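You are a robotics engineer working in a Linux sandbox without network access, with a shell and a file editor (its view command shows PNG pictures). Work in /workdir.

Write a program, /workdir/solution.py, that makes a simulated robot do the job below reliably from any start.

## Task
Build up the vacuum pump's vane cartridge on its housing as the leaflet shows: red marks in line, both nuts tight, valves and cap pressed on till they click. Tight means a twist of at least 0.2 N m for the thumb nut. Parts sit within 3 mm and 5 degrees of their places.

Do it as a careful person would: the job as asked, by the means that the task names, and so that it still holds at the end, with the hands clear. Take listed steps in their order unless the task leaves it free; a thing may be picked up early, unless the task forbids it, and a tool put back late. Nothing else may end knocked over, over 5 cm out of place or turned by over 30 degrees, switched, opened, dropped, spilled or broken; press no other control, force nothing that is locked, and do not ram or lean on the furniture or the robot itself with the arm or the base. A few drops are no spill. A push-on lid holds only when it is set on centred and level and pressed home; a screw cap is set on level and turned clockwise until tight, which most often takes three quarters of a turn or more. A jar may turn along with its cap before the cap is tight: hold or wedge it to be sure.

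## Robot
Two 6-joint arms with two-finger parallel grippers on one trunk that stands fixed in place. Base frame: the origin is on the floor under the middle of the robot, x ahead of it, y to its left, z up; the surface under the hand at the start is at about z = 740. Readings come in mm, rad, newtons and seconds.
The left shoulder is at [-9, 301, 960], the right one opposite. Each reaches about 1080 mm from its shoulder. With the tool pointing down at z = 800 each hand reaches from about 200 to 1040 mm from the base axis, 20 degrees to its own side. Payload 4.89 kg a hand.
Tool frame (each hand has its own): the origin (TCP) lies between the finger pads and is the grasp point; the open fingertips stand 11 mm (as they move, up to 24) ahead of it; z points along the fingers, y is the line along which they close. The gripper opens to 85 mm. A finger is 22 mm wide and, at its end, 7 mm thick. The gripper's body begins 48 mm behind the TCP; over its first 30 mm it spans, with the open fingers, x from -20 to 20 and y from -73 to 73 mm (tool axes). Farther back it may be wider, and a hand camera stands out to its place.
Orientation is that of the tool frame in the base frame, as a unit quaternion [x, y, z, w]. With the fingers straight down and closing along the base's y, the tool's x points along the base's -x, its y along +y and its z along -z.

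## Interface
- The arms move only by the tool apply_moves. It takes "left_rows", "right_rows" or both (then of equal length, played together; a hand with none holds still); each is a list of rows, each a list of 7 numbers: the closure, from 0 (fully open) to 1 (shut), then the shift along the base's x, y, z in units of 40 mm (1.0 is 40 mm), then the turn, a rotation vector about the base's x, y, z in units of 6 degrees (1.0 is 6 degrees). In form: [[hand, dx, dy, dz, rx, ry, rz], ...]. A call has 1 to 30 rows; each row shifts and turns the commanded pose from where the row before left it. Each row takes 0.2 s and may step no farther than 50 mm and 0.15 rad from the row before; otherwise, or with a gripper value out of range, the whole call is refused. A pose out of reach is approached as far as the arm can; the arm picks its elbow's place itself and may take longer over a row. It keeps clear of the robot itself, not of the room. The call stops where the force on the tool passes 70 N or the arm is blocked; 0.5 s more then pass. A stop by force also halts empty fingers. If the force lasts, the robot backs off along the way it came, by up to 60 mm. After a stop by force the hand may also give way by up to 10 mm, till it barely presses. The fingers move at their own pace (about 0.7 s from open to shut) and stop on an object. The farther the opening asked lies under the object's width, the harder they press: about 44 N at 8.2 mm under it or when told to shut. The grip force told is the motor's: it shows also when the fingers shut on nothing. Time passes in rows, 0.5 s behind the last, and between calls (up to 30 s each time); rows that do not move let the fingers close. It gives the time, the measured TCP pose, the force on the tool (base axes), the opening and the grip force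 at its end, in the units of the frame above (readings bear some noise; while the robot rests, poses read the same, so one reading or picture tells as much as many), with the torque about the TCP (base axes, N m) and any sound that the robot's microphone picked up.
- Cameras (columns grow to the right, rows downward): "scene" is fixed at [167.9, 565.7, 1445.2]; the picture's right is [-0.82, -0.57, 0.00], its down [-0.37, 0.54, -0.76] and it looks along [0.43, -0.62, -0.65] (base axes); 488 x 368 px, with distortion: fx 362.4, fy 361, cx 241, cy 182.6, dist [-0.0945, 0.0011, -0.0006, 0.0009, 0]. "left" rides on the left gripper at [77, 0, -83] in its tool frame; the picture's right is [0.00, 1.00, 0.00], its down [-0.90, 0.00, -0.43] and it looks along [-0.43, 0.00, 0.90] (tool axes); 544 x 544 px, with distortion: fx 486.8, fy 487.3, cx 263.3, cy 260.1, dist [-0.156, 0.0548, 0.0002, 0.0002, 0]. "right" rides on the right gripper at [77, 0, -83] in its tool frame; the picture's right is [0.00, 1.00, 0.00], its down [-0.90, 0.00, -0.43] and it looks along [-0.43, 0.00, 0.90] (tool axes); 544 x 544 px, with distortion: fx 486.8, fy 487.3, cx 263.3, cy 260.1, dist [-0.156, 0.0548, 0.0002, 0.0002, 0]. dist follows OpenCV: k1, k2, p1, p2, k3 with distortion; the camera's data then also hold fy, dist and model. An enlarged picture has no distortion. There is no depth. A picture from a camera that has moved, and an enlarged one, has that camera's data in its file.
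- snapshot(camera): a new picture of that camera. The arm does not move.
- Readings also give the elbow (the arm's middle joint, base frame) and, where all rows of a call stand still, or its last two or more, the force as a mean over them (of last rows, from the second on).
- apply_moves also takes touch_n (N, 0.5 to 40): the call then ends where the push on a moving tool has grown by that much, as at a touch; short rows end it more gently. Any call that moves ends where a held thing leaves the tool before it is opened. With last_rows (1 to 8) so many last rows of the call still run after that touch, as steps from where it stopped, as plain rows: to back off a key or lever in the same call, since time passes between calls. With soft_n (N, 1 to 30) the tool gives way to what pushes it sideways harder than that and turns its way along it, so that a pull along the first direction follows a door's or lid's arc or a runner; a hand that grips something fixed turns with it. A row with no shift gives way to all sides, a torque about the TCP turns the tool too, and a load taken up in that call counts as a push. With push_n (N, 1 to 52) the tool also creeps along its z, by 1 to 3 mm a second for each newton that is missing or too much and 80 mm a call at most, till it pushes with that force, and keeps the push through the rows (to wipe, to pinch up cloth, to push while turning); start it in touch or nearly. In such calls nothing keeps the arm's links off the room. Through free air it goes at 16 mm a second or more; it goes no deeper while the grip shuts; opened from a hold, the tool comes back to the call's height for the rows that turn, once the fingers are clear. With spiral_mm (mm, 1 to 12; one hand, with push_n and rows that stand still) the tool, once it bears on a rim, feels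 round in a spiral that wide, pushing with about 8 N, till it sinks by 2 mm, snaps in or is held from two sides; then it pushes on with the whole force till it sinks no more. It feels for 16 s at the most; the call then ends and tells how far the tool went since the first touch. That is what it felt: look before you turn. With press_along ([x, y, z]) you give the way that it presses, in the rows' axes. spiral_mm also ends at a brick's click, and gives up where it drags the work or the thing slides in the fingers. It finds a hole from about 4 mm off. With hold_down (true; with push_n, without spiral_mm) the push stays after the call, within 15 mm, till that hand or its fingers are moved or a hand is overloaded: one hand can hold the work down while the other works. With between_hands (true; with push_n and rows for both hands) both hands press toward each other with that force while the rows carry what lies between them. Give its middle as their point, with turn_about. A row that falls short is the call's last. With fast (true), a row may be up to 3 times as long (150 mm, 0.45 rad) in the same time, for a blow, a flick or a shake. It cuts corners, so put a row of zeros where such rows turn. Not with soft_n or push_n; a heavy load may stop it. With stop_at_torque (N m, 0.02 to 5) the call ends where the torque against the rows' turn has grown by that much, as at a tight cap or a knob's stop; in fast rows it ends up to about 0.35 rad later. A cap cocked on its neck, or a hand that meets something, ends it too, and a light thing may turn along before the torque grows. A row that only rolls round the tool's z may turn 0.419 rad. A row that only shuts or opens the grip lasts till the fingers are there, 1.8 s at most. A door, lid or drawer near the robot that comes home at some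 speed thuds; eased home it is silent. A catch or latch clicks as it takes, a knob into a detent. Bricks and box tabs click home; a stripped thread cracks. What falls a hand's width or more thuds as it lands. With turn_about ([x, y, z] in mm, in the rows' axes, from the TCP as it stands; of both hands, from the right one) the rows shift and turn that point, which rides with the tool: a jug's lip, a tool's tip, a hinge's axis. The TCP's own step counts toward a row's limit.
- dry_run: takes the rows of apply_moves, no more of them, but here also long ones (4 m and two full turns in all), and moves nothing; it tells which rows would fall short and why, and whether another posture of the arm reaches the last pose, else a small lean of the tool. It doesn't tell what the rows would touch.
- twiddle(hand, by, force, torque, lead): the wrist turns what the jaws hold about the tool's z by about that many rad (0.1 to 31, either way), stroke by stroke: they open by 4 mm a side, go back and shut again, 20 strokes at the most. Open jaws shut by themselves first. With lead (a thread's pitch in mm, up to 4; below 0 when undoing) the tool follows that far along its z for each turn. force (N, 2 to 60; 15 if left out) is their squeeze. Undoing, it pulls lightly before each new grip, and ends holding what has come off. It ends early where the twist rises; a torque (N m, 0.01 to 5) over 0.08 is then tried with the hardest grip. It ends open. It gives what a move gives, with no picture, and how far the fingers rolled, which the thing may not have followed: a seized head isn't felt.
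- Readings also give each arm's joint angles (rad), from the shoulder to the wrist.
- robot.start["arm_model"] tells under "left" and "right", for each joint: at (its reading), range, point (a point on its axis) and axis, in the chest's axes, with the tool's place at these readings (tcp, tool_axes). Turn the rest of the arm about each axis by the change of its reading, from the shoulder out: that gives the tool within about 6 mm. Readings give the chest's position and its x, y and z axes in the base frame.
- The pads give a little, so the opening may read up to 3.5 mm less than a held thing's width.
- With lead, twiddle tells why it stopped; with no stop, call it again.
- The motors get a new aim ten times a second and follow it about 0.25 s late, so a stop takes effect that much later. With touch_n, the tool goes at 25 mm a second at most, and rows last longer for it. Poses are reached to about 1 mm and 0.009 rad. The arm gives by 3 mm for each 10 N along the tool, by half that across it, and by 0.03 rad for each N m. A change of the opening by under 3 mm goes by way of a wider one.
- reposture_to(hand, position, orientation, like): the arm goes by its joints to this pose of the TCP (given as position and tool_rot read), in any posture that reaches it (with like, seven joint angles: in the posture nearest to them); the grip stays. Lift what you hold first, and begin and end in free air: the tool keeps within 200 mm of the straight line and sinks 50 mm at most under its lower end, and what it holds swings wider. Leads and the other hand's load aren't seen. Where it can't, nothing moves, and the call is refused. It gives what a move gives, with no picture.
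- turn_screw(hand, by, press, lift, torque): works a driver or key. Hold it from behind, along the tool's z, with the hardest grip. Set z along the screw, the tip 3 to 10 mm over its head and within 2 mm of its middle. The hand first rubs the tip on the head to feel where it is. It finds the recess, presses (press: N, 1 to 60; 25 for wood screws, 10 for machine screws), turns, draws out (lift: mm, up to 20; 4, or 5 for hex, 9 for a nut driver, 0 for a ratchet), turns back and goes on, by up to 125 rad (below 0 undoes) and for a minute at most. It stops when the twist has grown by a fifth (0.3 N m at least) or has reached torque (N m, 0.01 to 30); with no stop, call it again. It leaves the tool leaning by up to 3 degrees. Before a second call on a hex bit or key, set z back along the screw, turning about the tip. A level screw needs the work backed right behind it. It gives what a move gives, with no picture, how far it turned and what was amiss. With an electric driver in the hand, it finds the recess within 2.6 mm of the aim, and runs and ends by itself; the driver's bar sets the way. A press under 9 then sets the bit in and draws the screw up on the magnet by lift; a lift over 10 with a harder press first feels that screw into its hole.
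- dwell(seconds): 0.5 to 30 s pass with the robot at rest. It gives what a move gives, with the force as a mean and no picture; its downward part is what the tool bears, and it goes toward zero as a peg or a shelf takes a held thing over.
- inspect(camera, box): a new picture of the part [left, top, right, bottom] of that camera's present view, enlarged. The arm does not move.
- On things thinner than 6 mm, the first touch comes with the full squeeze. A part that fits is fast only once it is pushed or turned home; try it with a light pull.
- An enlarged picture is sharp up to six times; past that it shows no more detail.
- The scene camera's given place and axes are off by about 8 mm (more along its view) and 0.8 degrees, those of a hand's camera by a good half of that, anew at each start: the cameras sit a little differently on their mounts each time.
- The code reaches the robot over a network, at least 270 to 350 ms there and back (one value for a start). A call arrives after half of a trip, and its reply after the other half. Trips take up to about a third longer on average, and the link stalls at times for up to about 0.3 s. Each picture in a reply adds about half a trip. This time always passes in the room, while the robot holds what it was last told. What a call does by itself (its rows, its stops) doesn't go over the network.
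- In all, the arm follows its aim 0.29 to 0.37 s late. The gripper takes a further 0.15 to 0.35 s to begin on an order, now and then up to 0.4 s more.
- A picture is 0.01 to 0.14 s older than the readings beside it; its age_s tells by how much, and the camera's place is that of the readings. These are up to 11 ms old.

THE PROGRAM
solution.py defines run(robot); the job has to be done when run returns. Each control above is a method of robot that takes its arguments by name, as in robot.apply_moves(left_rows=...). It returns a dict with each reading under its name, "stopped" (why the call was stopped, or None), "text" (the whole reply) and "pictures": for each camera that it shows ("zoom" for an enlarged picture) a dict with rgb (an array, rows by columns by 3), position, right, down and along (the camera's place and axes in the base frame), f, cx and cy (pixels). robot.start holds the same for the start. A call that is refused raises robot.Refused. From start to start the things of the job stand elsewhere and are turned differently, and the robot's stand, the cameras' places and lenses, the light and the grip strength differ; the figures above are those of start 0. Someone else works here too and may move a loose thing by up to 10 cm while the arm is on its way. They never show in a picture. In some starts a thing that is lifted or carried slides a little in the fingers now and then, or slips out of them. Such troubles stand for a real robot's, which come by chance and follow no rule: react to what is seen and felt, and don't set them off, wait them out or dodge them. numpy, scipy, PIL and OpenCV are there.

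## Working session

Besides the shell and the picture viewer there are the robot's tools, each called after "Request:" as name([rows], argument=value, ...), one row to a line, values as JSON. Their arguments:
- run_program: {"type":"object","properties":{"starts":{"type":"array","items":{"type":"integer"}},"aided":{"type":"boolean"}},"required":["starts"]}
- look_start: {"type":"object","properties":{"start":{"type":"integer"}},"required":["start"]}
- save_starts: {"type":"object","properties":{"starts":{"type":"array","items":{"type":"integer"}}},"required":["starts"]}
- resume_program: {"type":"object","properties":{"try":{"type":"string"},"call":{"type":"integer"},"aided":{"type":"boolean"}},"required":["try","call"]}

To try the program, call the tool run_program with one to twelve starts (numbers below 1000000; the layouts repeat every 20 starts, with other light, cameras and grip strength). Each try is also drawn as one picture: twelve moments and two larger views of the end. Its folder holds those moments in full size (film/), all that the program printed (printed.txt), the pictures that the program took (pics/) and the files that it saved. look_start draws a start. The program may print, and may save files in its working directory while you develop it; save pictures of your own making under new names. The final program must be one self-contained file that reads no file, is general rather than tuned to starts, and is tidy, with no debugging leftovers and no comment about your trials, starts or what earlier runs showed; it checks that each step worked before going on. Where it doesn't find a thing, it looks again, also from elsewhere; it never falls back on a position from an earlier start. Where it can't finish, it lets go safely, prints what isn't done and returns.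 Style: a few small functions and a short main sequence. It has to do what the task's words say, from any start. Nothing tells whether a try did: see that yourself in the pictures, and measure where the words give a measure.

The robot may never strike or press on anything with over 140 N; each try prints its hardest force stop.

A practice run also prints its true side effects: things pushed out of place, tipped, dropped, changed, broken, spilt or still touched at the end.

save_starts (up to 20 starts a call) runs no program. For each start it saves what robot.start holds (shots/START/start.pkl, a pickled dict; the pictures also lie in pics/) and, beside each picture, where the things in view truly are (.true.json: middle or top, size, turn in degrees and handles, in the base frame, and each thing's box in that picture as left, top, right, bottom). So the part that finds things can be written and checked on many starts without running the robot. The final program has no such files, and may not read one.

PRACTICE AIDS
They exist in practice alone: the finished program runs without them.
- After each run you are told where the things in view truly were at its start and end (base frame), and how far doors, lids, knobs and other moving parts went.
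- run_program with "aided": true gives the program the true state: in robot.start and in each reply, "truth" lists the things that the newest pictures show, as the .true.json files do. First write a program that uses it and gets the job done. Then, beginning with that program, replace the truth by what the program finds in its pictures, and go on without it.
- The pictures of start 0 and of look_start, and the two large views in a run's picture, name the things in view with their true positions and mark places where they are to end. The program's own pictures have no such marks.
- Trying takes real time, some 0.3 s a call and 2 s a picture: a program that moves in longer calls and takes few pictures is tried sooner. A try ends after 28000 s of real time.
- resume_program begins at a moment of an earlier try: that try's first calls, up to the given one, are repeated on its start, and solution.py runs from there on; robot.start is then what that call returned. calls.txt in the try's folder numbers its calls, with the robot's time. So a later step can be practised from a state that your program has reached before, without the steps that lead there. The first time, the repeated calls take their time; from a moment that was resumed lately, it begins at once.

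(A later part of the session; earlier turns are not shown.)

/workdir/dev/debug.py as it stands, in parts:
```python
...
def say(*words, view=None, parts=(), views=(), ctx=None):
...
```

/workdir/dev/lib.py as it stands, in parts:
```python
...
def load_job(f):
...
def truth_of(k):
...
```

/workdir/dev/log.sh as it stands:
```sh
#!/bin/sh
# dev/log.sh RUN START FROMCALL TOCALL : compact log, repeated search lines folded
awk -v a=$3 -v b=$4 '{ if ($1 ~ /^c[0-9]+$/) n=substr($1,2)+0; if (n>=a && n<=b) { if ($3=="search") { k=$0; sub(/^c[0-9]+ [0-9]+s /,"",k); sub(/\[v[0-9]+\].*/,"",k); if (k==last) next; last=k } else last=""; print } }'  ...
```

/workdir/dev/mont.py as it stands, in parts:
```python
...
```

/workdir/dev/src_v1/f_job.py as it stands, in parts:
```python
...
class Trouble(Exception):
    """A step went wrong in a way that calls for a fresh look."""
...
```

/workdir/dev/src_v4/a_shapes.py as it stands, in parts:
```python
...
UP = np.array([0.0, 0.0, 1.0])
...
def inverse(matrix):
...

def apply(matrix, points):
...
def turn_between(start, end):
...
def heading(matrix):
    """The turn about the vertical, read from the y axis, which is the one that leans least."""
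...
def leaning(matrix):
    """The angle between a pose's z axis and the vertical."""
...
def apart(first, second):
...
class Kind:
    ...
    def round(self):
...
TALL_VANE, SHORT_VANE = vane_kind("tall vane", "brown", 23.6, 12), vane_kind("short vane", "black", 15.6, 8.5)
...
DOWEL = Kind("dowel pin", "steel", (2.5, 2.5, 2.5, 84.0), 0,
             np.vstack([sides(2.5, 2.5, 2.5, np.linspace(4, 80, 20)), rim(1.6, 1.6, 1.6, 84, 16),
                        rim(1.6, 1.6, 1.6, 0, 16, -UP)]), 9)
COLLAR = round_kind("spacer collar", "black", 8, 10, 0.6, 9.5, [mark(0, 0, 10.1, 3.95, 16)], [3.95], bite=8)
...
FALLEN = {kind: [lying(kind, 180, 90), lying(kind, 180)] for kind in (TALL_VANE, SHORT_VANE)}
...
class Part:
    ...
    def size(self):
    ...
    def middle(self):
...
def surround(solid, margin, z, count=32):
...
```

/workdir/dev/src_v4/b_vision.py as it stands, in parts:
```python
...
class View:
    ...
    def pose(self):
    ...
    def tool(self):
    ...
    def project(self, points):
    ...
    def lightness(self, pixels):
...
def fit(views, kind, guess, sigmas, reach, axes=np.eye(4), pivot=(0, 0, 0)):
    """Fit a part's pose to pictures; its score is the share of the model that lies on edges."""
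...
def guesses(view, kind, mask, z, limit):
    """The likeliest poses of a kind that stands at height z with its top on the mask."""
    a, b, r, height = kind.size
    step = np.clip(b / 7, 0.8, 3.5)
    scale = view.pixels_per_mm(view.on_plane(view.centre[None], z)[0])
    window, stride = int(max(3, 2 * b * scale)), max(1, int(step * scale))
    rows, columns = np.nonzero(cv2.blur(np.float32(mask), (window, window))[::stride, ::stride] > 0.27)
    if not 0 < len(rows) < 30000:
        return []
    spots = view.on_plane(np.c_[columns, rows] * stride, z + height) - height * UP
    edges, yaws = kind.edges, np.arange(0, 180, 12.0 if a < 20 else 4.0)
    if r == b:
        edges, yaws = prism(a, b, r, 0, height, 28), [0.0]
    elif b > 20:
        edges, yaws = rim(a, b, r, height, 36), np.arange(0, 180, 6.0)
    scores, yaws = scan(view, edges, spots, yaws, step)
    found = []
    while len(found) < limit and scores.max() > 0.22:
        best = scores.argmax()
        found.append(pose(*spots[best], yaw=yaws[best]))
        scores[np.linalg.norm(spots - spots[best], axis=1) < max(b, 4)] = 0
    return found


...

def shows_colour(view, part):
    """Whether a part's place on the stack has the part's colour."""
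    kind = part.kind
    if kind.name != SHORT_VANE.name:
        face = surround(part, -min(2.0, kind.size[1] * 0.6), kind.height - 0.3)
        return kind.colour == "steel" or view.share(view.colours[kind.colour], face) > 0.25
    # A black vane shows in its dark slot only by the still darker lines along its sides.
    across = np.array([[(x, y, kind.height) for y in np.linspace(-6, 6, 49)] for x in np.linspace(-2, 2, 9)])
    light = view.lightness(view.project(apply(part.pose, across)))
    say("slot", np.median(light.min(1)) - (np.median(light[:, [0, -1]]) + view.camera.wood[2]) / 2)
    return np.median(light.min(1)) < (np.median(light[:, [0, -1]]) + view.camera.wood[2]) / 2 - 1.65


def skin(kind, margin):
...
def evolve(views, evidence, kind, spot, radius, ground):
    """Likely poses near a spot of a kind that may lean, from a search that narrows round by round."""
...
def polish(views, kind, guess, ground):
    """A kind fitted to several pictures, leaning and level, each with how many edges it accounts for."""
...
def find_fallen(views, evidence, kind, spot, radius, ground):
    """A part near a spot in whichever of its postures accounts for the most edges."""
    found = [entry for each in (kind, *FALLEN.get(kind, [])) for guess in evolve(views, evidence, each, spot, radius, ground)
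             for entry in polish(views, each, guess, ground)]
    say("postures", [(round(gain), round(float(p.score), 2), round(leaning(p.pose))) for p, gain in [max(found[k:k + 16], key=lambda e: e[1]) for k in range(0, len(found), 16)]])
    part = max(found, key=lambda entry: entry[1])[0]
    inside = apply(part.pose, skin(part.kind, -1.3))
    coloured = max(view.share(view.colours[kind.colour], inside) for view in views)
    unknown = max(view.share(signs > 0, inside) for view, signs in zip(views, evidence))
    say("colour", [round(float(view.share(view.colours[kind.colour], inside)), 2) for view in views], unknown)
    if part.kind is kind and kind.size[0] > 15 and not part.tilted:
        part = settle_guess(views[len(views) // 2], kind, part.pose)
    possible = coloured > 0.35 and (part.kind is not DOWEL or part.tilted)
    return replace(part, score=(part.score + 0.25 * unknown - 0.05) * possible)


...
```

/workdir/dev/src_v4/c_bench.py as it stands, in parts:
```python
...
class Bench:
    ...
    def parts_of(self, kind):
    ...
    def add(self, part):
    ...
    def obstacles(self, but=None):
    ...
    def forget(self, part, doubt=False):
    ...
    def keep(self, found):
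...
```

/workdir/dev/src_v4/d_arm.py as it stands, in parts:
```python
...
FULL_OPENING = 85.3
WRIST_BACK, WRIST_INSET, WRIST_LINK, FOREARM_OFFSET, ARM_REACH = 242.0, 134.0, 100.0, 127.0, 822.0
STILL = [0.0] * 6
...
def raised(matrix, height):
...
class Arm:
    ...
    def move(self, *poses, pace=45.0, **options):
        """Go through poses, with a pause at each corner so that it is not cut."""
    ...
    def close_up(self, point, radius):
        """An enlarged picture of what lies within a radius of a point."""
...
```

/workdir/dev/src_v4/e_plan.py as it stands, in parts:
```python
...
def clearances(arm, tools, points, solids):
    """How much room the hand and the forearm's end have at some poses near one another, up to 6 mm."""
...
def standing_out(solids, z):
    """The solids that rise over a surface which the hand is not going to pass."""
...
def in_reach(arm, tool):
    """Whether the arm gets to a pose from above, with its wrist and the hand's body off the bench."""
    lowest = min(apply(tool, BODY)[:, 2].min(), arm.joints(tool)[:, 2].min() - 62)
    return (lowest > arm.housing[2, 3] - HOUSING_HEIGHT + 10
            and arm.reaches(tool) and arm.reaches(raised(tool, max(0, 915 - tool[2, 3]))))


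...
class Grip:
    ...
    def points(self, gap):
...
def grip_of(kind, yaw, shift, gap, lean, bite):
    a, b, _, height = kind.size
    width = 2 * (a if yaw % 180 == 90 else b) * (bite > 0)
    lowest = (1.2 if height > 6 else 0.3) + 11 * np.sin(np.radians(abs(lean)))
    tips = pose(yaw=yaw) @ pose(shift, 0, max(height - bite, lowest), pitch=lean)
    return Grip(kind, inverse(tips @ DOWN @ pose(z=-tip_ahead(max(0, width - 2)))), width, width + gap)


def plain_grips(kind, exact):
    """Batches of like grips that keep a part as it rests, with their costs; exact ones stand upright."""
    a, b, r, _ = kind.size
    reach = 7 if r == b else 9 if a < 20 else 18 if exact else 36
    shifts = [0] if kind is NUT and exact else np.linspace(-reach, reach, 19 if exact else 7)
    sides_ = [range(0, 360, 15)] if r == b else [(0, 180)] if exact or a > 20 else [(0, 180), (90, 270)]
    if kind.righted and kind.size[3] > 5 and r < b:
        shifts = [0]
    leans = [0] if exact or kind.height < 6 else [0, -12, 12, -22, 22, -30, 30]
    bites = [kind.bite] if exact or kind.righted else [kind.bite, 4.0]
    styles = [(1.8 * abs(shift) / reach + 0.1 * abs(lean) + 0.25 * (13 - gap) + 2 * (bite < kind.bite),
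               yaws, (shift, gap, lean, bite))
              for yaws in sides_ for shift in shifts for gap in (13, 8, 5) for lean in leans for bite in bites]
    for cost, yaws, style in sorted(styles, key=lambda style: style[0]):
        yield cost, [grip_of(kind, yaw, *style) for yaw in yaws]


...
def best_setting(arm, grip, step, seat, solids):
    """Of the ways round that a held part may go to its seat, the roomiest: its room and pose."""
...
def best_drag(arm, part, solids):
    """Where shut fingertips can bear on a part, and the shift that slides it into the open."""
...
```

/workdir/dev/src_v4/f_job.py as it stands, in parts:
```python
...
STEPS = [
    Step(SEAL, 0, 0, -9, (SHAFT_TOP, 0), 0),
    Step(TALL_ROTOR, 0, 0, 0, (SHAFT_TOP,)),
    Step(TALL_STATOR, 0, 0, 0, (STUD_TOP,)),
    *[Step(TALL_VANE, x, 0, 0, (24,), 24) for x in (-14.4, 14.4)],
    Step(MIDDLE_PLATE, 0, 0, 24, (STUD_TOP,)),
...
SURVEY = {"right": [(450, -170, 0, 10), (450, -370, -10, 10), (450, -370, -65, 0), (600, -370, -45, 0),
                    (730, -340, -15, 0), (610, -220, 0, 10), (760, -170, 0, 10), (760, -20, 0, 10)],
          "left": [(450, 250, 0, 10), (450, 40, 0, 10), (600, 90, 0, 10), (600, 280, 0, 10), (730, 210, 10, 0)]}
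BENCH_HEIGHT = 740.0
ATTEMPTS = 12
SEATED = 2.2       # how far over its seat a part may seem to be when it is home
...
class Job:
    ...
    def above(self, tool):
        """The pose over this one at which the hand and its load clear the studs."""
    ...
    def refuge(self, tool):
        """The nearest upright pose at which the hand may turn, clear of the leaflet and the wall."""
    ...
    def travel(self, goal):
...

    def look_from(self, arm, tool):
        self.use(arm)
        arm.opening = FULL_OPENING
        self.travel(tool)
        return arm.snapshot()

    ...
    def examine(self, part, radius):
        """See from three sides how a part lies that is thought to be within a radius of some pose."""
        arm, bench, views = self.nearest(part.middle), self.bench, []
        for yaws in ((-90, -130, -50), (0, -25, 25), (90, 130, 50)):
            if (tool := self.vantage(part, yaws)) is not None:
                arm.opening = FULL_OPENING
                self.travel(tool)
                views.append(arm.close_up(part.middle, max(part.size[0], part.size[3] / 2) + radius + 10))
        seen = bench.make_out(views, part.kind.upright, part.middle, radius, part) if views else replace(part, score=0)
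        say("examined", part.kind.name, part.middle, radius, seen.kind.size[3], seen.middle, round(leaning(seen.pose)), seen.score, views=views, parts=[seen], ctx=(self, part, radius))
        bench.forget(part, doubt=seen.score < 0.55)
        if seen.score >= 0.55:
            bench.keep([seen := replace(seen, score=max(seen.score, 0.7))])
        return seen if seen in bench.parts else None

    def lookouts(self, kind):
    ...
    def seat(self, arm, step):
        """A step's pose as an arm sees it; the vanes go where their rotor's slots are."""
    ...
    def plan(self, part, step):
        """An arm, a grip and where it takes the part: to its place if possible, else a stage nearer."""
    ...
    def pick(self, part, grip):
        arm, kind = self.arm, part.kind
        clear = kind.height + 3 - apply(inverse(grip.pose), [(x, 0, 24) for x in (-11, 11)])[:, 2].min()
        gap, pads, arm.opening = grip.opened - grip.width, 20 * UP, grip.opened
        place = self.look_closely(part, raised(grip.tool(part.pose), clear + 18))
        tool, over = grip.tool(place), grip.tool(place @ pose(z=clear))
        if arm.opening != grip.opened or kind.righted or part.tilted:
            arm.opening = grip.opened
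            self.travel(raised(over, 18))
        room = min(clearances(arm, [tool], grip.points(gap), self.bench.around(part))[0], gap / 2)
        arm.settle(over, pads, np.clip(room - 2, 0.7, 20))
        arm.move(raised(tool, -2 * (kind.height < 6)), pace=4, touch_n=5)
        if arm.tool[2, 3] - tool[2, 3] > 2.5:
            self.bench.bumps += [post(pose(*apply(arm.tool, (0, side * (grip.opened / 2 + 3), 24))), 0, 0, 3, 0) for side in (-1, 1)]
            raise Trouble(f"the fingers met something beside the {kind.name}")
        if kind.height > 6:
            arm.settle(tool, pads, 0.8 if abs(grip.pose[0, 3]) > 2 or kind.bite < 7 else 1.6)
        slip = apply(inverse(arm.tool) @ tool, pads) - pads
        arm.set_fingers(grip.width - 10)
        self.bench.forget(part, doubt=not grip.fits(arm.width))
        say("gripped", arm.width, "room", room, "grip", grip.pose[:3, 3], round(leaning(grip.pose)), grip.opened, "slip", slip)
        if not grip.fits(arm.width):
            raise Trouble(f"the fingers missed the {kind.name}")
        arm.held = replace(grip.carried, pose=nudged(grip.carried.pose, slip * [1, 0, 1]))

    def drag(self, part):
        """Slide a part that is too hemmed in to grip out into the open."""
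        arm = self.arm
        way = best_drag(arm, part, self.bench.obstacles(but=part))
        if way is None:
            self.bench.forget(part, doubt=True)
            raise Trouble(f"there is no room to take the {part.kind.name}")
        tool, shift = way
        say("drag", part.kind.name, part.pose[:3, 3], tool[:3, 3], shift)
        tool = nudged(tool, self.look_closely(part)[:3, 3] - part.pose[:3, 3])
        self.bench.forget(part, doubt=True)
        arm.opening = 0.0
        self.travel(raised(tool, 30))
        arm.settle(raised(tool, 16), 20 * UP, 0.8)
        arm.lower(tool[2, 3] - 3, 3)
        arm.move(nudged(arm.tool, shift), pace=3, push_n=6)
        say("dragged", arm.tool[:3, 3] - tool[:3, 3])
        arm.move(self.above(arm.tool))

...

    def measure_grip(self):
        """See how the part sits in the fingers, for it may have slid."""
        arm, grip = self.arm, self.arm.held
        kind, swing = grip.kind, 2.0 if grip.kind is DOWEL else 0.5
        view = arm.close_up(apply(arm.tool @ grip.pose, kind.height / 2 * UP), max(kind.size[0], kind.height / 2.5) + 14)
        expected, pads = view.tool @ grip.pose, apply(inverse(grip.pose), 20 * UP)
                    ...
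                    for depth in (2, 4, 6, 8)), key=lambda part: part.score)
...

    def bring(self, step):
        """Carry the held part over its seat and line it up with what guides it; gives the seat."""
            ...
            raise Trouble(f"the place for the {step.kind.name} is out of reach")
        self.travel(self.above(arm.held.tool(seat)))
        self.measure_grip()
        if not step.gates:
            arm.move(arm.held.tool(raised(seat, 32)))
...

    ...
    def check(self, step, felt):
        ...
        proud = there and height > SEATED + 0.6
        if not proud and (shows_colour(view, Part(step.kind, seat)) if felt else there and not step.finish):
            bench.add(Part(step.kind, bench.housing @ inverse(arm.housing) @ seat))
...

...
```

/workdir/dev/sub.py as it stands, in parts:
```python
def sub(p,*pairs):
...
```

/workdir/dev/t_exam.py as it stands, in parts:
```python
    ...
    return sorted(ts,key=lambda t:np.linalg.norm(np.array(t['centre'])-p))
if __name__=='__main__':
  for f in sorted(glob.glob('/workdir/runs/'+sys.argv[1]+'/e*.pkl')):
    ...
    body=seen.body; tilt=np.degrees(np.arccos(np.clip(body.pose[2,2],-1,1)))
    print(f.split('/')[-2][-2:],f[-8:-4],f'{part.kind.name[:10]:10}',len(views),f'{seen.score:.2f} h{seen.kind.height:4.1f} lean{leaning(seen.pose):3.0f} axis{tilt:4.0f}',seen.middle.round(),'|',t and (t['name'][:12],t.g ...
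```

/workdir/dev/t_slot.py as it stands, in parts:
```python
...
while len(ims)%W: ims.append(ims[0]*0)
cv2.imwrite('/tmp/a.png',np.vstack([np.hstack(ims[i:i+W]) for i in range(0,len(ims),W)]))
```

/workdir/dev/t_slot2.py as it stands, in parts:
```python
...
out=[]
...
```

```bash
cd /workdir && python3 - <<'E'
exec(open('dev/sub.py').read())
sub('src/d_arm.py','242.0, 134.0, 100.0, 127.0, 822.0','242.0, 134.0, 100.0, 127.0, 812.0')
sub('src/e_plan.py','max(0, 915 - tool[2, 3])','max(0, 890 - tool[2, 3])',
'''    a, b, _, height = kind.size
    width = 2 * (a if yaw % 180 == 90 else b) * (bite > 0)
''','''    a, b, r, height = kind.size
    width = 2 * (r + (a - r) * abs(np.sin(np.radians(yaw))) + (b - r) * abs(np.cos(np.radians(yaw)))) * (bite > 0)
''',
'''    sides_ = [range(0, 360, 15)] if r == b else [(0, 180)] if exact or a > 20 else [(0, 180), (90, 270)]
''','''    skews = [0] if exact or a > 20 else [0, 90] if kind.righted else [0, 90, 75, 105, 60, 120]
    ways = [range(0, 360, 15)] if r == b else [(skew, skew + 180) for skew in skews]
''',
'''0.25 * (13 - gap) + 2 * (bite < kind.bite),
               yaws, (shift, gap, lean, bite))
              for yaws in sides_ for''','''0.25 * (13 - gap) + 2 * (bite < kind.bite)
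               + 3 * (yaws[0] % 90 > 0), yaws, (shift, gap, lean, bite))
              for yaws in ways for''')
sub('src/f_job.py','(760, -20, 0, 10)],','(745, -40, 0, 10)],','ATTEMPTS = 12','ATTEMPTS = 16',
'''    def look_from(self, arm, tool):''','''    def approach(self, goal):
        """Travel to a pose that work starts from; a move ends early where it touches the edge of the reach."""
        for _ in range(2):
            self.travel(goal)
            if apart(self.arm.tool, goal) < 15:
                return
            say("FELL SHORT", self.arm.tool[:3, 3], goal[:3, 3])
            self.arm.move(self.refuge(self.above(self.arm.tool)))
        raise Trouble(f"the {self.arm.side} arm does not reach far enough")

    def look_from(self, arm, tool):''',
'''            arm.opening = FULL_OPENING
        self.travel(tool)
        view = arm.close_up(apply(guess''','''            arm.opening = FULL_OPENING
        self.approach(tool)
        view = arm.close_up(apply(guess''',
'self.travel(raised(over, 18))','self.approach(raised(over, 18))',
'self.travel(raised(tool, 30))','self.approach(raised(tool, 30))',
'''        self.travel(self.above(arm.held.tool(seat)))
        self.measure_grip()
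''','''        self.approach(self.above(arm.held.tool(seat)))
        if step.kind is DOWEL:
            self.measure_swing()
''',
'''        bench.forget(part, doubt=seen.score < 0.55)
        if seen.score >= 0.55:
            bench.keep([seen := replace(seen, score=max(seen.score, 0.7))])
        return seen if seen in bench.parts else None
''','''        confirmed = seen.score >= 0.55 and seen.kind.upright is part.kind.upright
        bench.forget(part, doubt=not confirmed)
        if seen.score >= 0.55:
            bench.keep([seen := replace(seen, score=max(seen.score, 0.7))])
        return seen if confirmed and seen in bench.parts else None
''',
'''        if not proud and (shows_colour(view, Part(step.kind, seat)) if felt''','''        if not proud and (shows_colour(view, Part(step.kind, seat), expected=True) if felt''')
s=open('src/f_job.py').read()
a=s.index('    def measure_grip(self):'); b=s.index('    def bring(self, step):')
s=s[:a]+'''    def measure_swing(self):
        """See how a long pin hangs in the fingers, as a small swing moves its end far."""
        arm, grip = self.arm, self.arm.held
        view = arm.close_up(apply(arm.tool @ grip.pose, grip.kind.height / 2 * UP), 48)
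        pads = apply(inverse(grip.pose), 20 * UP)
        seen = fit([view], grip.kind, view.tool @ grip.pose, (0.4, 0.3, 0.3, 1, 2, 0.4), 3.5, view.tool, pads)
        say("in hand", arm.width, (inverse(view.tool) @ seen.pose)[:3, 3] - grip.pose[:3, 3], turn_between(grip.pose, inverse(view.tool) @ seen.pose), seen.score, view=view, parts=[seen])
        if seen.score > 0.4:
            arm.held = replace(grip, pose=inverse(view.tool) @ seen.pose)

'''+s[b:]
open('src/f_job.py','w').write(s)
sub('src/b_vision.py','''def shows_colour(view, part):
    """Whether a part's place on the stack has the part's colour."""''','''def shows_colour(view, part, expected=False):
    """Whether a part's place on the stack has the part's colour; less will do where it is expected."""''',
'''    across = np.array([[(x, y, kind.height) for y in np.linspace(-6, 6, 49)] for x in np.linspace(-2, 2, 9)])
    light = view.lightness(view.project(apply(part.pose, across)))
    say("slot", np.median(light.min(1)) - (np.median(light[:, [0, -1]]) + view.camera.wood[2]) / 2)
    return np.median(light.min(1)) < (np.median(light[:, [0, -1]]) + view.camera.wood[2]) / 2 - 1.65
''','''    across = np.array([[(x, y, kind.height) for y in np.linspace(-6, 6, 49)] for x in np.linspace(-2, 2, 9)])
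    light = view.lightness(view.project(apply(part.pose, across)))
    near, far = np.median(light[:, :8]), np.median(light[:, -8:])
    say("slot", np.median(light.min(1)) - max(near, far), near - far)
    return abs(near - far) < 0.2 and np.median(light.min(1)) < max(near, far) - (1.15 if expected else 1.4)
''',
'''    found = [entry for each in (kind, *FALLEN.get(kind, [])) for guess in evolve(views, evidence, each, spot, radius, ground)
             for entry in polish(views, each, guess, ground)]
''','''    postures = [each for kind in (kind, *[COLLAR] * (kind is SHORT_VANE)) for each in (kind, *FALLEN.get(kind, []))]
    found = [entry for each in postures for guess in evolve(views, evidence, each, spot, radius, ground)
             for entry in polish(views, each, guess, ground)]
''',
'''    """A part near a spot in whichever of its postures accounts for the most edges."""''','''    """A part near a spot, or its look-alike, in whichever posture accounts for the most edges."""''')
E
cat dev/t_plan.py; export OMP_NUM_THREADS=1 OPENBLAS_NUM_THREADS=1; cat > dev/t_slot3.py <<'E'
src=open('/workdir/dev/t_slot2.py').read().split("        ss=s if")[0]
src+='''        R=[]; say=lambda *a,**k:R.append(a[1:])
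        ok=shows_colour(view,Part(SHORT_VANE,st)); out.append((lab,d[5:8]+':'+d[14:],n,k,*R[0],ok))
for lab in ('home','empty','tilt'):
    A=np.array([o[4:] for o in out if o[0]==lab],float); A[:,1]=abs(A[:,1]); print(lab,len(A)); print(np.percentile(A,[0,5,50,95,100],axis=0).round(2).T)
'''
exec(src)
E
python3 dev/t_slot3.py
```

```text
exec(open('/workdir/dev/lib.py').read())
import multiprocessing as mp
def one(d):
    V,T,H=calibrated_log(d)
    j=Job(FakeRobot(d.split("start")[1])); j.bench=b=Bench(H,V)
    for a in j.arms: a.housing=H
    for v in V: b.observe(v,j.wanted())
    for v in calibrated_log(d,True): b.observe(v,j.wanted()); b.search_top(v,b.flange,[SHORT_VANE])
    s=d[9:]+': '; t0=time.time()
    for k in set(j.wanted()):
        if len(b.parts_of(k))!=j.wanted().count(k): s+=f"COUNT {k.name} {[(round(float(p.score),2),*p.pose[:3,3].astype(int).tolist()) for p in b.parts_of(k)]}; "
    for st in STEPS:
        if b.parts_of(st.kind):
            p=max(b.parts_of(st.kind),key=lambda p:p.score)
            a,g,goal=j.plan(p,st); b.parts.remove(p)
            if not g: s+=f'DRAG {st.kind.name}; '
            else:
                t=g.tool(p.pose)
                room=clearances(a,[t],g.points(g.opened-g.width),standing_out(b.obstacles(p),p.pose[2,3]+p.sunk))[0]; room2=best_setting(a,g,goal,j.seat(a,goal),b.obstacles())[0]
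                if goal is not st or room<2.3 or room2<.6 or d.endswith('t3'): s+=f"{st.kind.name} {a.side[0]} {'' if goal is st else 'VIA'} x{g.pose[0,3]:.0f} l{leaning(g.pose):.0f} {room:.1f}/{room2:.1f}; "
        b.add(Part(st.kind,H@pose(st.x,st.y,st.z)))
    return s+f' t={time.time()-t0:.0f}'
with mp.Pool(2) as P:
    for s in P.imap(one,[glob.glob(f'runs/00[78]_start{k}')[0] for k in sys.argv[1:]]): print(s,flush=True)
home 42
[[-2.46 -2.42 -2.09 -1.73 -1.38]
 [ 0.01  0.01  0.03  0.05  0.07]
 [ 0.    1.    1.    1.    1.  ]]
empty 27
[[-1.29 -1.15 -0.99 -0.91 -0.88]
 [ 0.02  0.02  0.03  0.05  0.05]
 [ 0.    0.    0.    0.    0.  ]]
tilt 9
[[-1.5  -1.46 -1.33 -1.17 -1.14]
 [ 0.38  0.47  0.76  0.96  1.03]
 [ 0.    0.    0.    0.    0.  ]]
```

```bash
cd /workdir && export OMP_NUM_THREADS=1 OPENBLAS_NUM_THREADS=1; sed -i "s/print(f.split('\/')\[-2\]\[-2:\],f\[-8:-4\],f'{part.kind.name\[:10\]:10}'/print(f.split('\/')[-2][-3:],f[-8:-4],f'{seen.kind.name[:10]:10}'/" dev/t_exam.py; (timeout 560 python3 dev/t_exam.py '015_*' . redo 'short vane' > /tmp/x1.txt &  timeout 560 python3 dev/t_exam.py '016_*' 'start1(13|15|18|00).e0[1-3]' redo 'short vane' > /tmp/x2.txt; wait); cat /tmp/x1.txt /tmp/x2.txt | cut -c1-130
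```

```text
t60 0109 short vane 3 1.09 h 3.9 lean  0 axis  90 [647.   1. 742.] | ('short vane', 90, array([ 0.3, -0.4, -0.4]))
t60 0190 short vane 3 1.07 h 3.9 lean  0 axis  90 [648.   1. 742.] | ('short vane', 90, array([ 0.6,  0.1, -0.4]))
t61 0193 short vane 3 1.08 h 3.9 lean  0 axis  90 [ 653. -223.  742.] | ('short vane', 90, array([-0.1, -0.4,  0.1]))
t61 0231 short vane 3 1.08 h 3.9 lean  0 axis  90 [ 653. -223.  742.] | ('short vane', 90, array([ 0.2, -0.5,  0.1]))
t63 0109 short vane 3 1.01 h 3.9 lean  0 axis  90 [611.  31. 741.] | ('short vane', 90, array([-0.1,  0.4, -0.7]))
t63 0191 short vane 3 1.07 h15.6 lean  0 axis   0 [ 617. -381.  747.] | ('short vane', 0, array([ 0.1, -0. , -0.8]))
t65 0067 short vane 3 1.04 h15.6 lean  0 axis   0 [ 612. -453.  747.] | ('short vane', 180, array([ 0. ,  0.3, -0.5]))
t65 0124 short vane 3 1.07 h 3.9 lean  0 axis  90 [ 490. -389.  742.] | ('short vane', 90, array([ 0. , -0.5, -0.4]))
t68 0180 short vane 3 1.01 h15.6 lean  0 axis   0 [ 591. -133.  748.] | ('short vane', 0, array([ 0.5,  0.2, -0.3]))
t68 0189 short vane 3 1.04 h15.6 lean  0 axis   0 [ 591. -133.  748.] | ('short vane', 0, array([ 0.4,  0.1, -0.3]))
t69 0134 short vane 3 0.73 h 3.9 lean  0 axis  90 [680. -18. 754.] | ('short vane', 90, array([-0.9,  0.2, -0.2]))
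t69 0251 short vane 3 1.10 h12.5 lean  0 axis  90 [ 292. -311.  746.] | ('short vane', 90, array([-0.6,  0.5,  0.1]))
t70 0088 short vane 3 1.04 h 3.9 lean  0 axis  90 [ 400. -252.  742.] | ('short vane', 90, array([ 0. , -0.3, -0.4]))
t70 0239 short vane 3 1.03 h15.6 lean  0 axis   0 [ 584. -325.  747.] | ('short vane', 0, array([ 0. , -0.1, -0.6]))
t71 0223 short vane 3 0.99 h15.6 lean  0 axis   0 [643. -41. 747.] | ('short vane', 0, array([-0.3, -0.4, -1.1]))
t73 0069 short vane 3 1.04 h15.6 lean  0 axis   0 [700.  13. 748.] | ('short vane', 0, array([ 0.1, -0.1, -0.4]))
t73 0093 short vane 3 1.10 h 3.9 lean  0 axis  90 [ 478. -450.  742.] | ('short vane', 90, array([-0.5, -0.2, -0.2]))
t76 0144 short vane 3 1.05 h 3.9 lean  0 axis  90 [ 892. -135.  741.] | ('short vane', 90, array([ 0. , -0.4, -0.7]))
t76 0246 short vane 3 1.04 h 3.9 lean  0 axis  90 [ 893. -135.  741.] | ('short vane', 90, array([ 0.5, -0.4, -0.7]))
t77 0159 short vane 3 0.97 h 3.9 lean  0 axis  90 [ 718. -152.  742.] | ('short vane', 90, array([-0.2,  0.3,  0.1]))
t77 0283 short vane 3 1.02 h15.6 lean  0 axis   0 [ 624. -213.  748.] | ('short vane', 0, array([ 0. , -0.1, -0. ]))
t78 0178 short vane 3 1.01 h 3.9 lean  0 axis  90 [ 603. -196.  741.] | ('short vane', 90, array([-0.3,  0.7, -1.1]))
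t78 0193 short vane 3 1.00 h 3.9 lean  0 axis  90 [ 603. -197.  741.] | ('short vane', 90, array([-0.1,  0.5, -1.1]))
100 0241 short vane 3 1.00 h15.6 lean  0 axis   0 [ 629. -102.  747.] | ('short vane', 0, array([ 0.2,  0.1, -0.7]))
100 0278 short vane 3 0.68 h15.6 lean  0 axis   0 [716. -49. 837.] | ('short vane', 46, array([-0.2, -3.6,  5.3]))
100 0315 short vane 3 1.01 h15.6 lean  0 axis   0 [ 629. -102.  747.] | ('short vane', 0, array([ 0.2,  0.1, -0.7]))
100 0335 short vane 3 0.97 h15.6 lean  0 axis   0 [ 629. -102.  747.] | ('short vane', 0, array([ 0.1,  0.2, -0.7]))
100 0357 short vane 3 0.57 h12.5 lean  0 axis  90 [715. -47. 836.] | ('short vane', 42, array([-1. , -1.9,  3.8]))
100 0382 short vane 3 1.06 h15.6 lean  0 axis   0 [ 629. -102.  747.] | ('short vane', 0, array([-0.2,  0. , -0.7]))
113 0254 short vane 3 1.05 h 3.9 lean  0 axis  90 [716.  19. 742.] | ('short vane', 90, array([-0.6,  0.5, -0.1]))
113 0260 short vane 3 1.05 h 3.9 lean  0 axis  90 [716.  20. 742.] | ('short vane', 90, array([-0.6,  0.7, -0.1]))
113 0279 short vane 3 1.09 h15.6 lean  0 axis   0 [594. -58. 748.] | ('short vane', 180, array([-0.3,  0.2, -0.2]))
113 0300 short vane 3 1.00 h15.6 lean  0 axis   0 [ 499. -404.  748.] | ('short vane', 0, array([-0.1,  0.1, -0.2]))
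115 0211 short vane 3 1.07 h15.6 lean  0 axis   0 [762. -40. 747.] | ('short vane', 0, array([-0.1, -0.2, -1.2]))
115 0228 short vane 3 1.09 h15.6 lean  0 axis   0 [762. -40. 747.] | ('short vane', 0, array([-0.3, -0.3, -1.2]))
115 0246 short vane 3 1.10 h15.6 lean  0 axis   0 [712.  61. 747.] | ('short vane', 0, array([ 0. , -0.1, -1.2]))
115 0275 spacer col 3 0.00 h16.0 lean 17 axis  73 [941. 129. 747.] | None
115 0284 short vane 3 0.00 h 3.9 lean  0 axis  90 [673. -73. 753.] | None
115 0292 short vane 3 0.00 h 3.9 lean  0 axis  90 [665. -76. 753.] | ('end cover', 0, array([ 18.6, -16.9,   4. ]))
115 0303 spacer col 3 1.14 h10.0 lean  0 axis   0 [ 724. -213.  744.] | ('spacer colla', 0, array([-0.4, -0.1, -1. ]))
115 0309 spacer col 3 1.14 h10.0 lean  0 axis   0 [ 724. -213.  744.] | ('spacer colla', 0, array([-0.3,  0. , -1. ]))
115 0325 spacer col 3 1.14 h10.0 lean  0 axis   0 [718.  61. 744.] | ('spacer colla', 0, array([-0.3, -0.6, -1. ]))
115 0341 spacer col 3 1.11 h10.0 lean  0 axis   0 [716.  60. 744.] | ('spacer colla', 0, array([-0.9, -0.1, -1. ]))
115 0358 spacer col 3 1.13 h10.0 lean  0 axis   0 [710.  58. 744.] | ('spacer colla', 0, array([-0.6,  0.1, -1. ]))
115 0375 spacer col 3 1.13 h10.0 lean  0 axis   0 [714.  61. 744.] | ('spacer colla', 0, array([-0.2, -0.6, -1. ]))
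115 0393 spacer col 3 1.14 h10.0 lean  0 axis   0 [713.  61. 744.] | ('spacer colla', 0, array([-0.3, -0. , -1. ]))
118 0260 spacer col 3 0.00 h16.0 lean  4 axis  94 [593. 351. 747.] | None
118 0275 short vane 3 0.84 h15.6 lean  0 axis   0 [ 682. -119.  759.] | ('short vane', 0, array([ 0.3,  0.2, -0.7]))
118 0295 short vane 3 0.80 h15.6 lean  0 axis   0 [ 682. -119.  759.] | ('short vane', 0, array([ 0.3,  0.2, -0.7]))
118 0318 short vane 3 0.63 h15.6 lean  0 axis   0 [716. -98. 837.] | ('short vane', 52, array([ 0.1, -3.2,  4.3]))
118 0351 spacer col 3 0.00 h16.0 lean 18 axis  72 [ 848. -314.  746.] | None
118 0372 short vane 3 0.80 h15.6 lean  0 axis   0 [ 682. -119.  759.] | ('short vane', 0, array([ 0.4,  0.1, -0.7]))
118 0388 spacer col 3 1.11 h10.0 lean  0 axis   0 [ 570. -266.  744.] | ('spacer colla', 0, array([ 0.5, -0.2, -0.5]))
118 0394 spacer col 3 1.10 h10.0 lean  0 axis   0 [ 569. -266.  744.] | ('spacer colla', 0, array([ 0.4, -0.2, -0.5]))
```

```bash
cd /workdir && export OMP_NUM_THREADS=1 OPENBLAS_NUM_THREADS=1; sed -i 's/(1.15 if expected else 1.4)/(1.15 if expected else 1.35)/' src/b_vision.py; cat > dev/t_plan2.py <<'E'
exec(open('/workdir/dev/lib.py').read())
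import multiprocessing as mp
def one(d):
    j=load_job(sorted(glob.glob(d+'/state_*.pkl'))[0]); b=j.bench; H=b.housing
    if not hasattr(b,'bumps'): b.bumps=[]
    b.doubts=[]
    if int(d.split('start')[1])%20==18:
        b.parts=[p for p in b.parts if not(p.kind is SHORT_VANE and (p.pose[0,3]>850 or apart(p.pose,H)<50))]+[Part(SHORT_VANE,pose(682.3,-118.9,b.z+12,117.9),0.7)]
    s=d[5:]+f' L{int(d.split("start")[1])%20}: '; t0=time.time()
    for st in STEPS:
        if b.parts_of(st.kind):
            p=max(b.parts_of(st.kind),key=lambda p:p.score)
            a,g,goal=j.plan(p,st); b.parts.remove(p)
            if not g: s+=f'DRAG {st.kind.name} {best_drag(a,p,b.obstacles(p)) is not None}; '
            else:
                t=g.tool(p.pose)
                room=clearances(a,[t],g.points(g.opened-g.width),standing_out(b.obstacles(p),p.pose[2,3]+p.sunk))[0]; room2=best_setting(a,g,goal,j.seat(a,goal),b.obstacles())[0]
                if goal is not st or room<1.8 or room2<.5: s+=f"{st.kind.name} {a.side[0]} {'' if goal is st else 'VIA'} x{g.pose[0,3]:.0f} l{leaning(g.pose):.0f} w{g.width:.1f} {room:.1f}/{room2:.1f}; "
        b.add(Part(st.kind,H@pose(st.x,st.y,st.z)))
    return s+f' t={time.time()-t0:.0f}'
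D={}
for d in sorted(glob.glob('runs/01[3-6]_*')): D[int(d.split('start')[1])%20]=d
with mp.Pool(2) as P:
    for s in P.imap(one,[D[k] for k in sorted(D) if len(sys.argv)<2 or str(k) in sys.argv]): print(s,flush=True)
E
python3 dev/t_plan2.py
```

```text
016_start100 L0: short vane r VIA x-6 l0 w12.5 6.0/6.0;  t=16
016_start101 L1: short vane r  x-7 l0 w3.9 1.7/1.7;  t=14
016_start102 L2: short vane r  x-7 l0 w3.9 1.5/1.7;  t=7
016_start103 L3:  t=24
016_start104 L4: tall stator l VIA x-24 l0 w58.0 6.0/6.0; middle plate r VIA x-36 l0 w58.0 6.0/6.0; short vane r VIA x-9 l0 w12.5 5.6/6.0; spacer collar r VIA x1 l12 w16.0 6.0/6.0; thumb nut r VIA x-8 l12 w24.9 5.2/6.0;  t=21
015_start65 L5: short vane r VIA x1 l12 w3.9 6.0/6.0;  t=13
014_start46 L6: short vane r VIA x0 l0 w12.5 5.0/6.0;  t=22
016_start107 L7: thumb nut r VIA x1 l12 w24.9 6.0/6.0;  t=16
015_start68 L8: thumb nut r VIA x1 l12 w24.9 6.0/6.0; bearing cap r  x0 l0 w24.3 1.3/2.5;  t=29
016_start109 L9: short vane r VIA x-6 l12 w3.9 5.1/6.0;  t=16
016_start110 L10: spacer collar r  x-2 l0 w16.0 1.5/3.6; exhaust valve r VIA x1 l12 w14.0 5.4/6.0;  t=20
015_start71 L11: short vane r VIA x0 l0 w12.5 6.0/6.0;  t=8
016_start112 L12: short vane r VIA x-6 l0 w12.5 6.0/6.0;  t=10
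016_start113 L13: short vane r VIA x-7 l12 w12.5 4.7/6.0; exhaust valve r VIA x1 l12 w14.0 6.0/6.0;  t=15
016_start115 L15: short vane r VIA x-9 l0 w12.5 4.5/6.0; exhaust valve r  x5 l0 w14.0 3.2/0.3;  t=24
015_start76 L16:  t=11
015_start77 L17: DRAG middle plate True; short vane r VIA x-7 l12 w3.9 4.7/6.0; thumb nut r VIA x1 l12 w24.9 6.0/6.0;  t=23
016_start118 L18: short vane r VIA x-7 l12 w12.4 2.4/6.0;  t=29
014_start59 L19: short vane r VIA x7 l12 w12.5 2.1/6.0; exhaust valve r VIA x4 l22 w14.0 4.8/3.7;  t=30
```

```bash
cd /workdir && export OMP_NUM_THREADS=1 OPENBLAS_NUM_THREADS=1; grep -l " drag " runs/*/printed.txt; grep -h -A1 " drag " runs/*/printed.txt | cut -c1-200 | head -20; cat > dev/t_top.py <<'E'
exec(open('/workdir/dev/lib.py').read())
def top(b,extra=()):
    im=np.full((700,1000,3),255,np.uint8)
    px=lambda P: np.int32(np.c_[(400-P[:,1]),(1050-P[:,0])])
    for s in [*b.obstacles(),*extra]:
        if s.size[0]>1000 or s.size[1]>1000: continue
        cv2.polylines(im,[px(surround(s,0,s.size[3],64))],True,(0,0,200) if isinstance(s,Part) else (0,0,0),1)
        if isinstance(s,Part): cv2.putText(im,f'{s.kind.name} {s.score:.2f}',tuple(int(v) for v in px(s.middle[None])[0]),0,.35,(200,0,0),1)
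    return im
if __name__=='__main__':
    j=load_job(sorted(glob.glob(f'runs/{sys.argv[1]}/state_*.pkl'))[0]); j.bench.bumps=[]
    cv2.imwrite('/tmp/a.png',top(j.bench)); print([(p.kind.name,p.pose[:2,3].round(),round(heading(p.pose))) for p in j.bench.parts if p.size[0]>40])
E
python3 dev/t_top.py 015_start77
```

```text
runs/013_start23/printed.txt
runs/014_start53/printed.txt
runs/014_start55/printed.txt
runs/016_start100/printed.txt
runs/016_start107/printed.txt
runs/016_start118/printed.txt
c229 656s drag short vane [ 708.84 -127.45  739.84] [ 704.93 -131.54  779.36] [-26.77 -36.17   0.  ] 
c231 694s look short vane 15.60 right [ 708.84 -127.45  739.84] [-3.17  4.95  0.  ] 0.09 [v29]
--
c263 795s drag tall vane [ 725.23 -172.61  739.91] [ 722.51 -165.02  767.73] [-41.87  16.49   0.  ] 
c265 804s look tall vane 3.90 right [ 725.23 -172.61  739.91] [ 0.05 -0.53  0.  ] 0.52 [v101]
--
c124 295s drag exhaust valve [ 904.92 -123.71  739.52] [ 904.92 -123.71  777.44] [-26.77 -36.17   0.  ] 
c126 307s look exhaust valve 14 right [ 904.92 -123.71  739.52] [0.23 0.04 0.  ] 0.60 [v19]
--
c357 846s drag short vane [714.97 -46.85 829.52] [714.97 -46.85 865.94] [-44.71   5.09   0.  ] 
c361 871s dragged [-45.07   4.35 -18.54] 
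--
c318 730s drag short vane [576.73 301.18 739.39] [579.67 294.61 778.22] [ 41.87 -16.49   0.  ] 
c323 776s dragged [ 41.93 -14.91  -4.09] 
--
c480 1197s drag short vane [ 715.49 -171.01  829.27] [ 715.49 -171.01  865.69] [-44.71   5.09   0.  ] 
c485 1217s dragged [-43.89   5.51 -17.49] 
--
c599 1543s drag short vane [577.49 350.59 740.1 ] [569.63 347.4  778.9 ] [-41.27 -17.94   0.  ] 
c603 1586s dragged [-40.63 -16.    -5.23] 
[('short stator', array([654.,  77.]), 86), ('tall stator', array([556., 107.]), 118), ('middle plate', array([922., 215.]), 3), ('end cover', array([577., -45.]), 94)]
```

View /tmp/a.png

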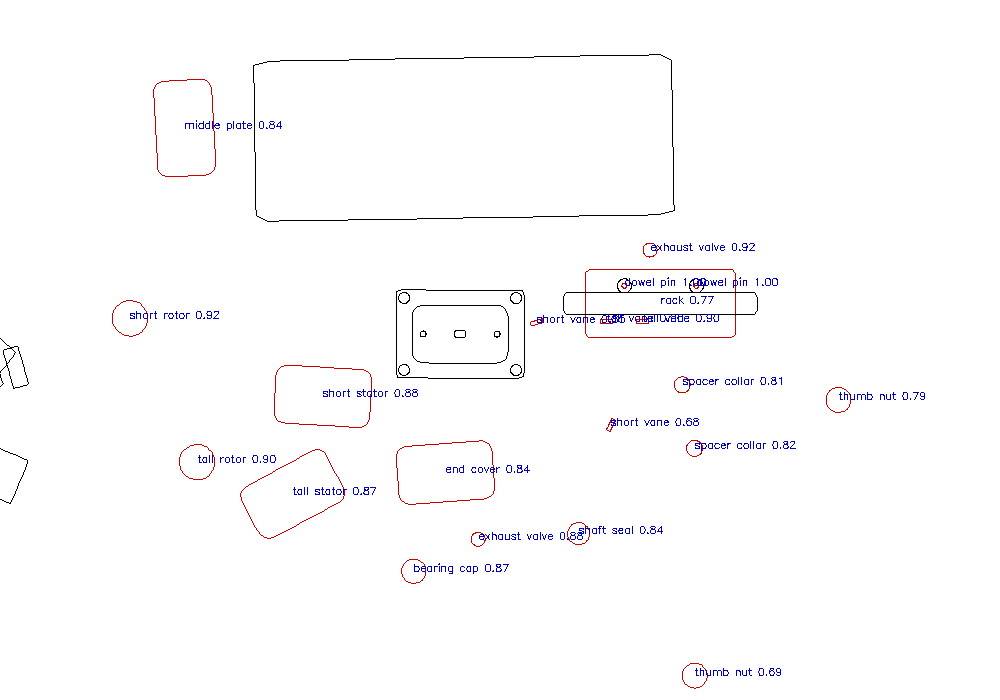

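```bash
cd /workdir && export OMP_NUM_THREADS=1 OPENBLAS_NUM_THREADS=1; grep -n "drag short vane \[57" runs/*/printed.txt | cut -c1-60; dev/log.sh 016 107 290 325 200 | grep -v -E "colour"; dev/log.sh 016 118 580 604 200 | grep -v colour
```

```text
runs/016_start107/printed.txt:142:c318 730s drag short vane 
runs/016_start118/printed.txt:302:c599 1543s drag short vane
c293 658s postures [(6, 0.47, 18), (-5, 0.27, 0), (-1, 0.43, 13)] 
c293 658s examined short vane [576.97 300.95 747.03] 8 15.60 [576.68 301.36 747.07] 18 0.59 [e293] T:[]
c293 658s plan (6.25, 1.95, 0.5, 15.6) [576.82 303.81 739.66] -148.15 left plain ((15.0), (-120.0)) 
the fingers met something beside the short vane
c296 677s recover [572.2 298.8 776.9] 25.80 
c304 692s postures [(6, 0.5, 18), (-6, 0.27, 0), (1, 0.41, 15)] 
c304 692s examined short vane [576.68 301.36 747.07] 8 15.60 [575.58 300.2 746.73] 18 0.64 [e304] T:[]
c304 692s plan (6.25, 1.95, 0.5, 15.6) [575.71 302.58 739.31] 23.55 left plain ((15.0), (-120.0)) 
the fingers met something beside the short vane
c310 713s recover [580.5 292.4 777.6] 17.40 
c318 730s postures [(6, 0.48, 17), (-5, 0.27, 0), (-2, 0.41, 17)] 
c318 730s examined short vane [575.58 300.2 746.73] 8 15.60 [576.47 298.89 746.85] 17 0.60 [e318] T:[]
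c318 730s plan (6.25, 1.95, 0.5, 15.6) [576.73 301.18 739.39] -149.91 left None None 
c318 730s drag short vane [576.73 301.18 739.39] [579.67 294.61 778.22] [ 41.87 -16.49 0. ] 
c323 776s dragged [ 41.93 -14.91 -4.09] 
c586 1501s postures [(8, 0.49, 14), (-4, 0.29, 0), (3, 0.45, 15)] 
c586 1501s examined short vane [576.98 350.99 747.22] 8 15.60 [577.48 350.43 747.54] 14 0.58 [e586] T:[([716.0, -94.0, 822.0], 0), ([682.0, -119.0, 760.0], 0)]
c586 1501s plan (6.25, 1.95, 0.5, 15.6) [578.92 351.73 739.99] -139.98 left plain ((0.0), (-120.0)) 
the fingers met something beside the short vane
c591 1527s recover [571.4 343.5 779.1] 25.50 
c599 1543s postures [(4, 0.42, 17), (-5, 0.28, 0), (0, 0.42, 12)] 
c599 1543s examined short vane [577.48 350.43 747.54] 8 15.60 [576.99 348.3 747.54] 17 0.56 [e599] T:[([716.0, -94.0, 822.0], 0), ([682.0, -119.0, 760.0], 0)]
c599 1543s plan (6.25, 1.95, 0.5, 15.6) [577.49 350.59 740.1 ] 33.52 left None None 
c599 1543s drag short vane [577.49 350.59 740.1 ] [569.63 347.4 778.9 ] [-41.27 -17.94 0. ] 
c603 1586s dragged [-40.63 -16. -5.23] 
```

```bash
cd /workdir && export OMP_NUM_THREADS=1 OPENBLAS_NUM_THREADS=1; python3 dev/t_exshow.py 016:107:293 016:118:586 016:118:260 016:115:284; python3 - <<'E'
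exec(open('/workdir/dev/lib.py').read())
import collections
for k in range(20):
    T=truth_of(k); names={kk.name for kk in _KINDS}
    o=[(t['name'][:14],*[int(v) for v in t['centre'][:2]],[int(v) for v in t['size']]) for t in T if t['name'] not in names and t['centre'][1]>100 and t['size'][0]<300]
    ys=[t['centre'][1] for t in T if t['name'] in names]
    print(k,max(ys),o)
E
```

```text
016:107:293 [576.97 300.95 747.03] 8 [576.68 301.36 747.07] 0.591345713140372 [('short vane', 15.6, array([577., 301., 747.]), 0.7, True)]
016:118:586 [576.98 350.99 747.22] 8 [577.48 350.43 747.54] 0.5763607650970884 [('short vane', 15.6, array([577., 351., 747.]), 0.7, True)]
016:118:260 [590.82 350.67 744.49] 11.125 [593.23 359.23 745.74] 0.0 []
016:115:284 [682.39 -80.29 746.85] 8 [673.48 -73.44 753.  ] 0.0 [('end cover', 12.0, array([645., -59., 745.]), 0.85, False), ('short vane', 15.6, array([682., -80., 747.]), 0.66, True), ('short vane', 15.6, array([670., -84., 747.]), 0.64, False)]
0 302.0 []
1 271.0 []
2 257.0 []
3 261.0 []
4 263.0 []
5 125.0 []
6 308.0 []
7 158.0 []
8 259.0 []
9 294.0 []
10 300.0 []
11 195.0 []
12 262.0 []
13 295.0 []
14 158.0 []
15 305.0 []
16 226.0 []
17 271.0 []
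18 277.0 []
19 269.0 []
```

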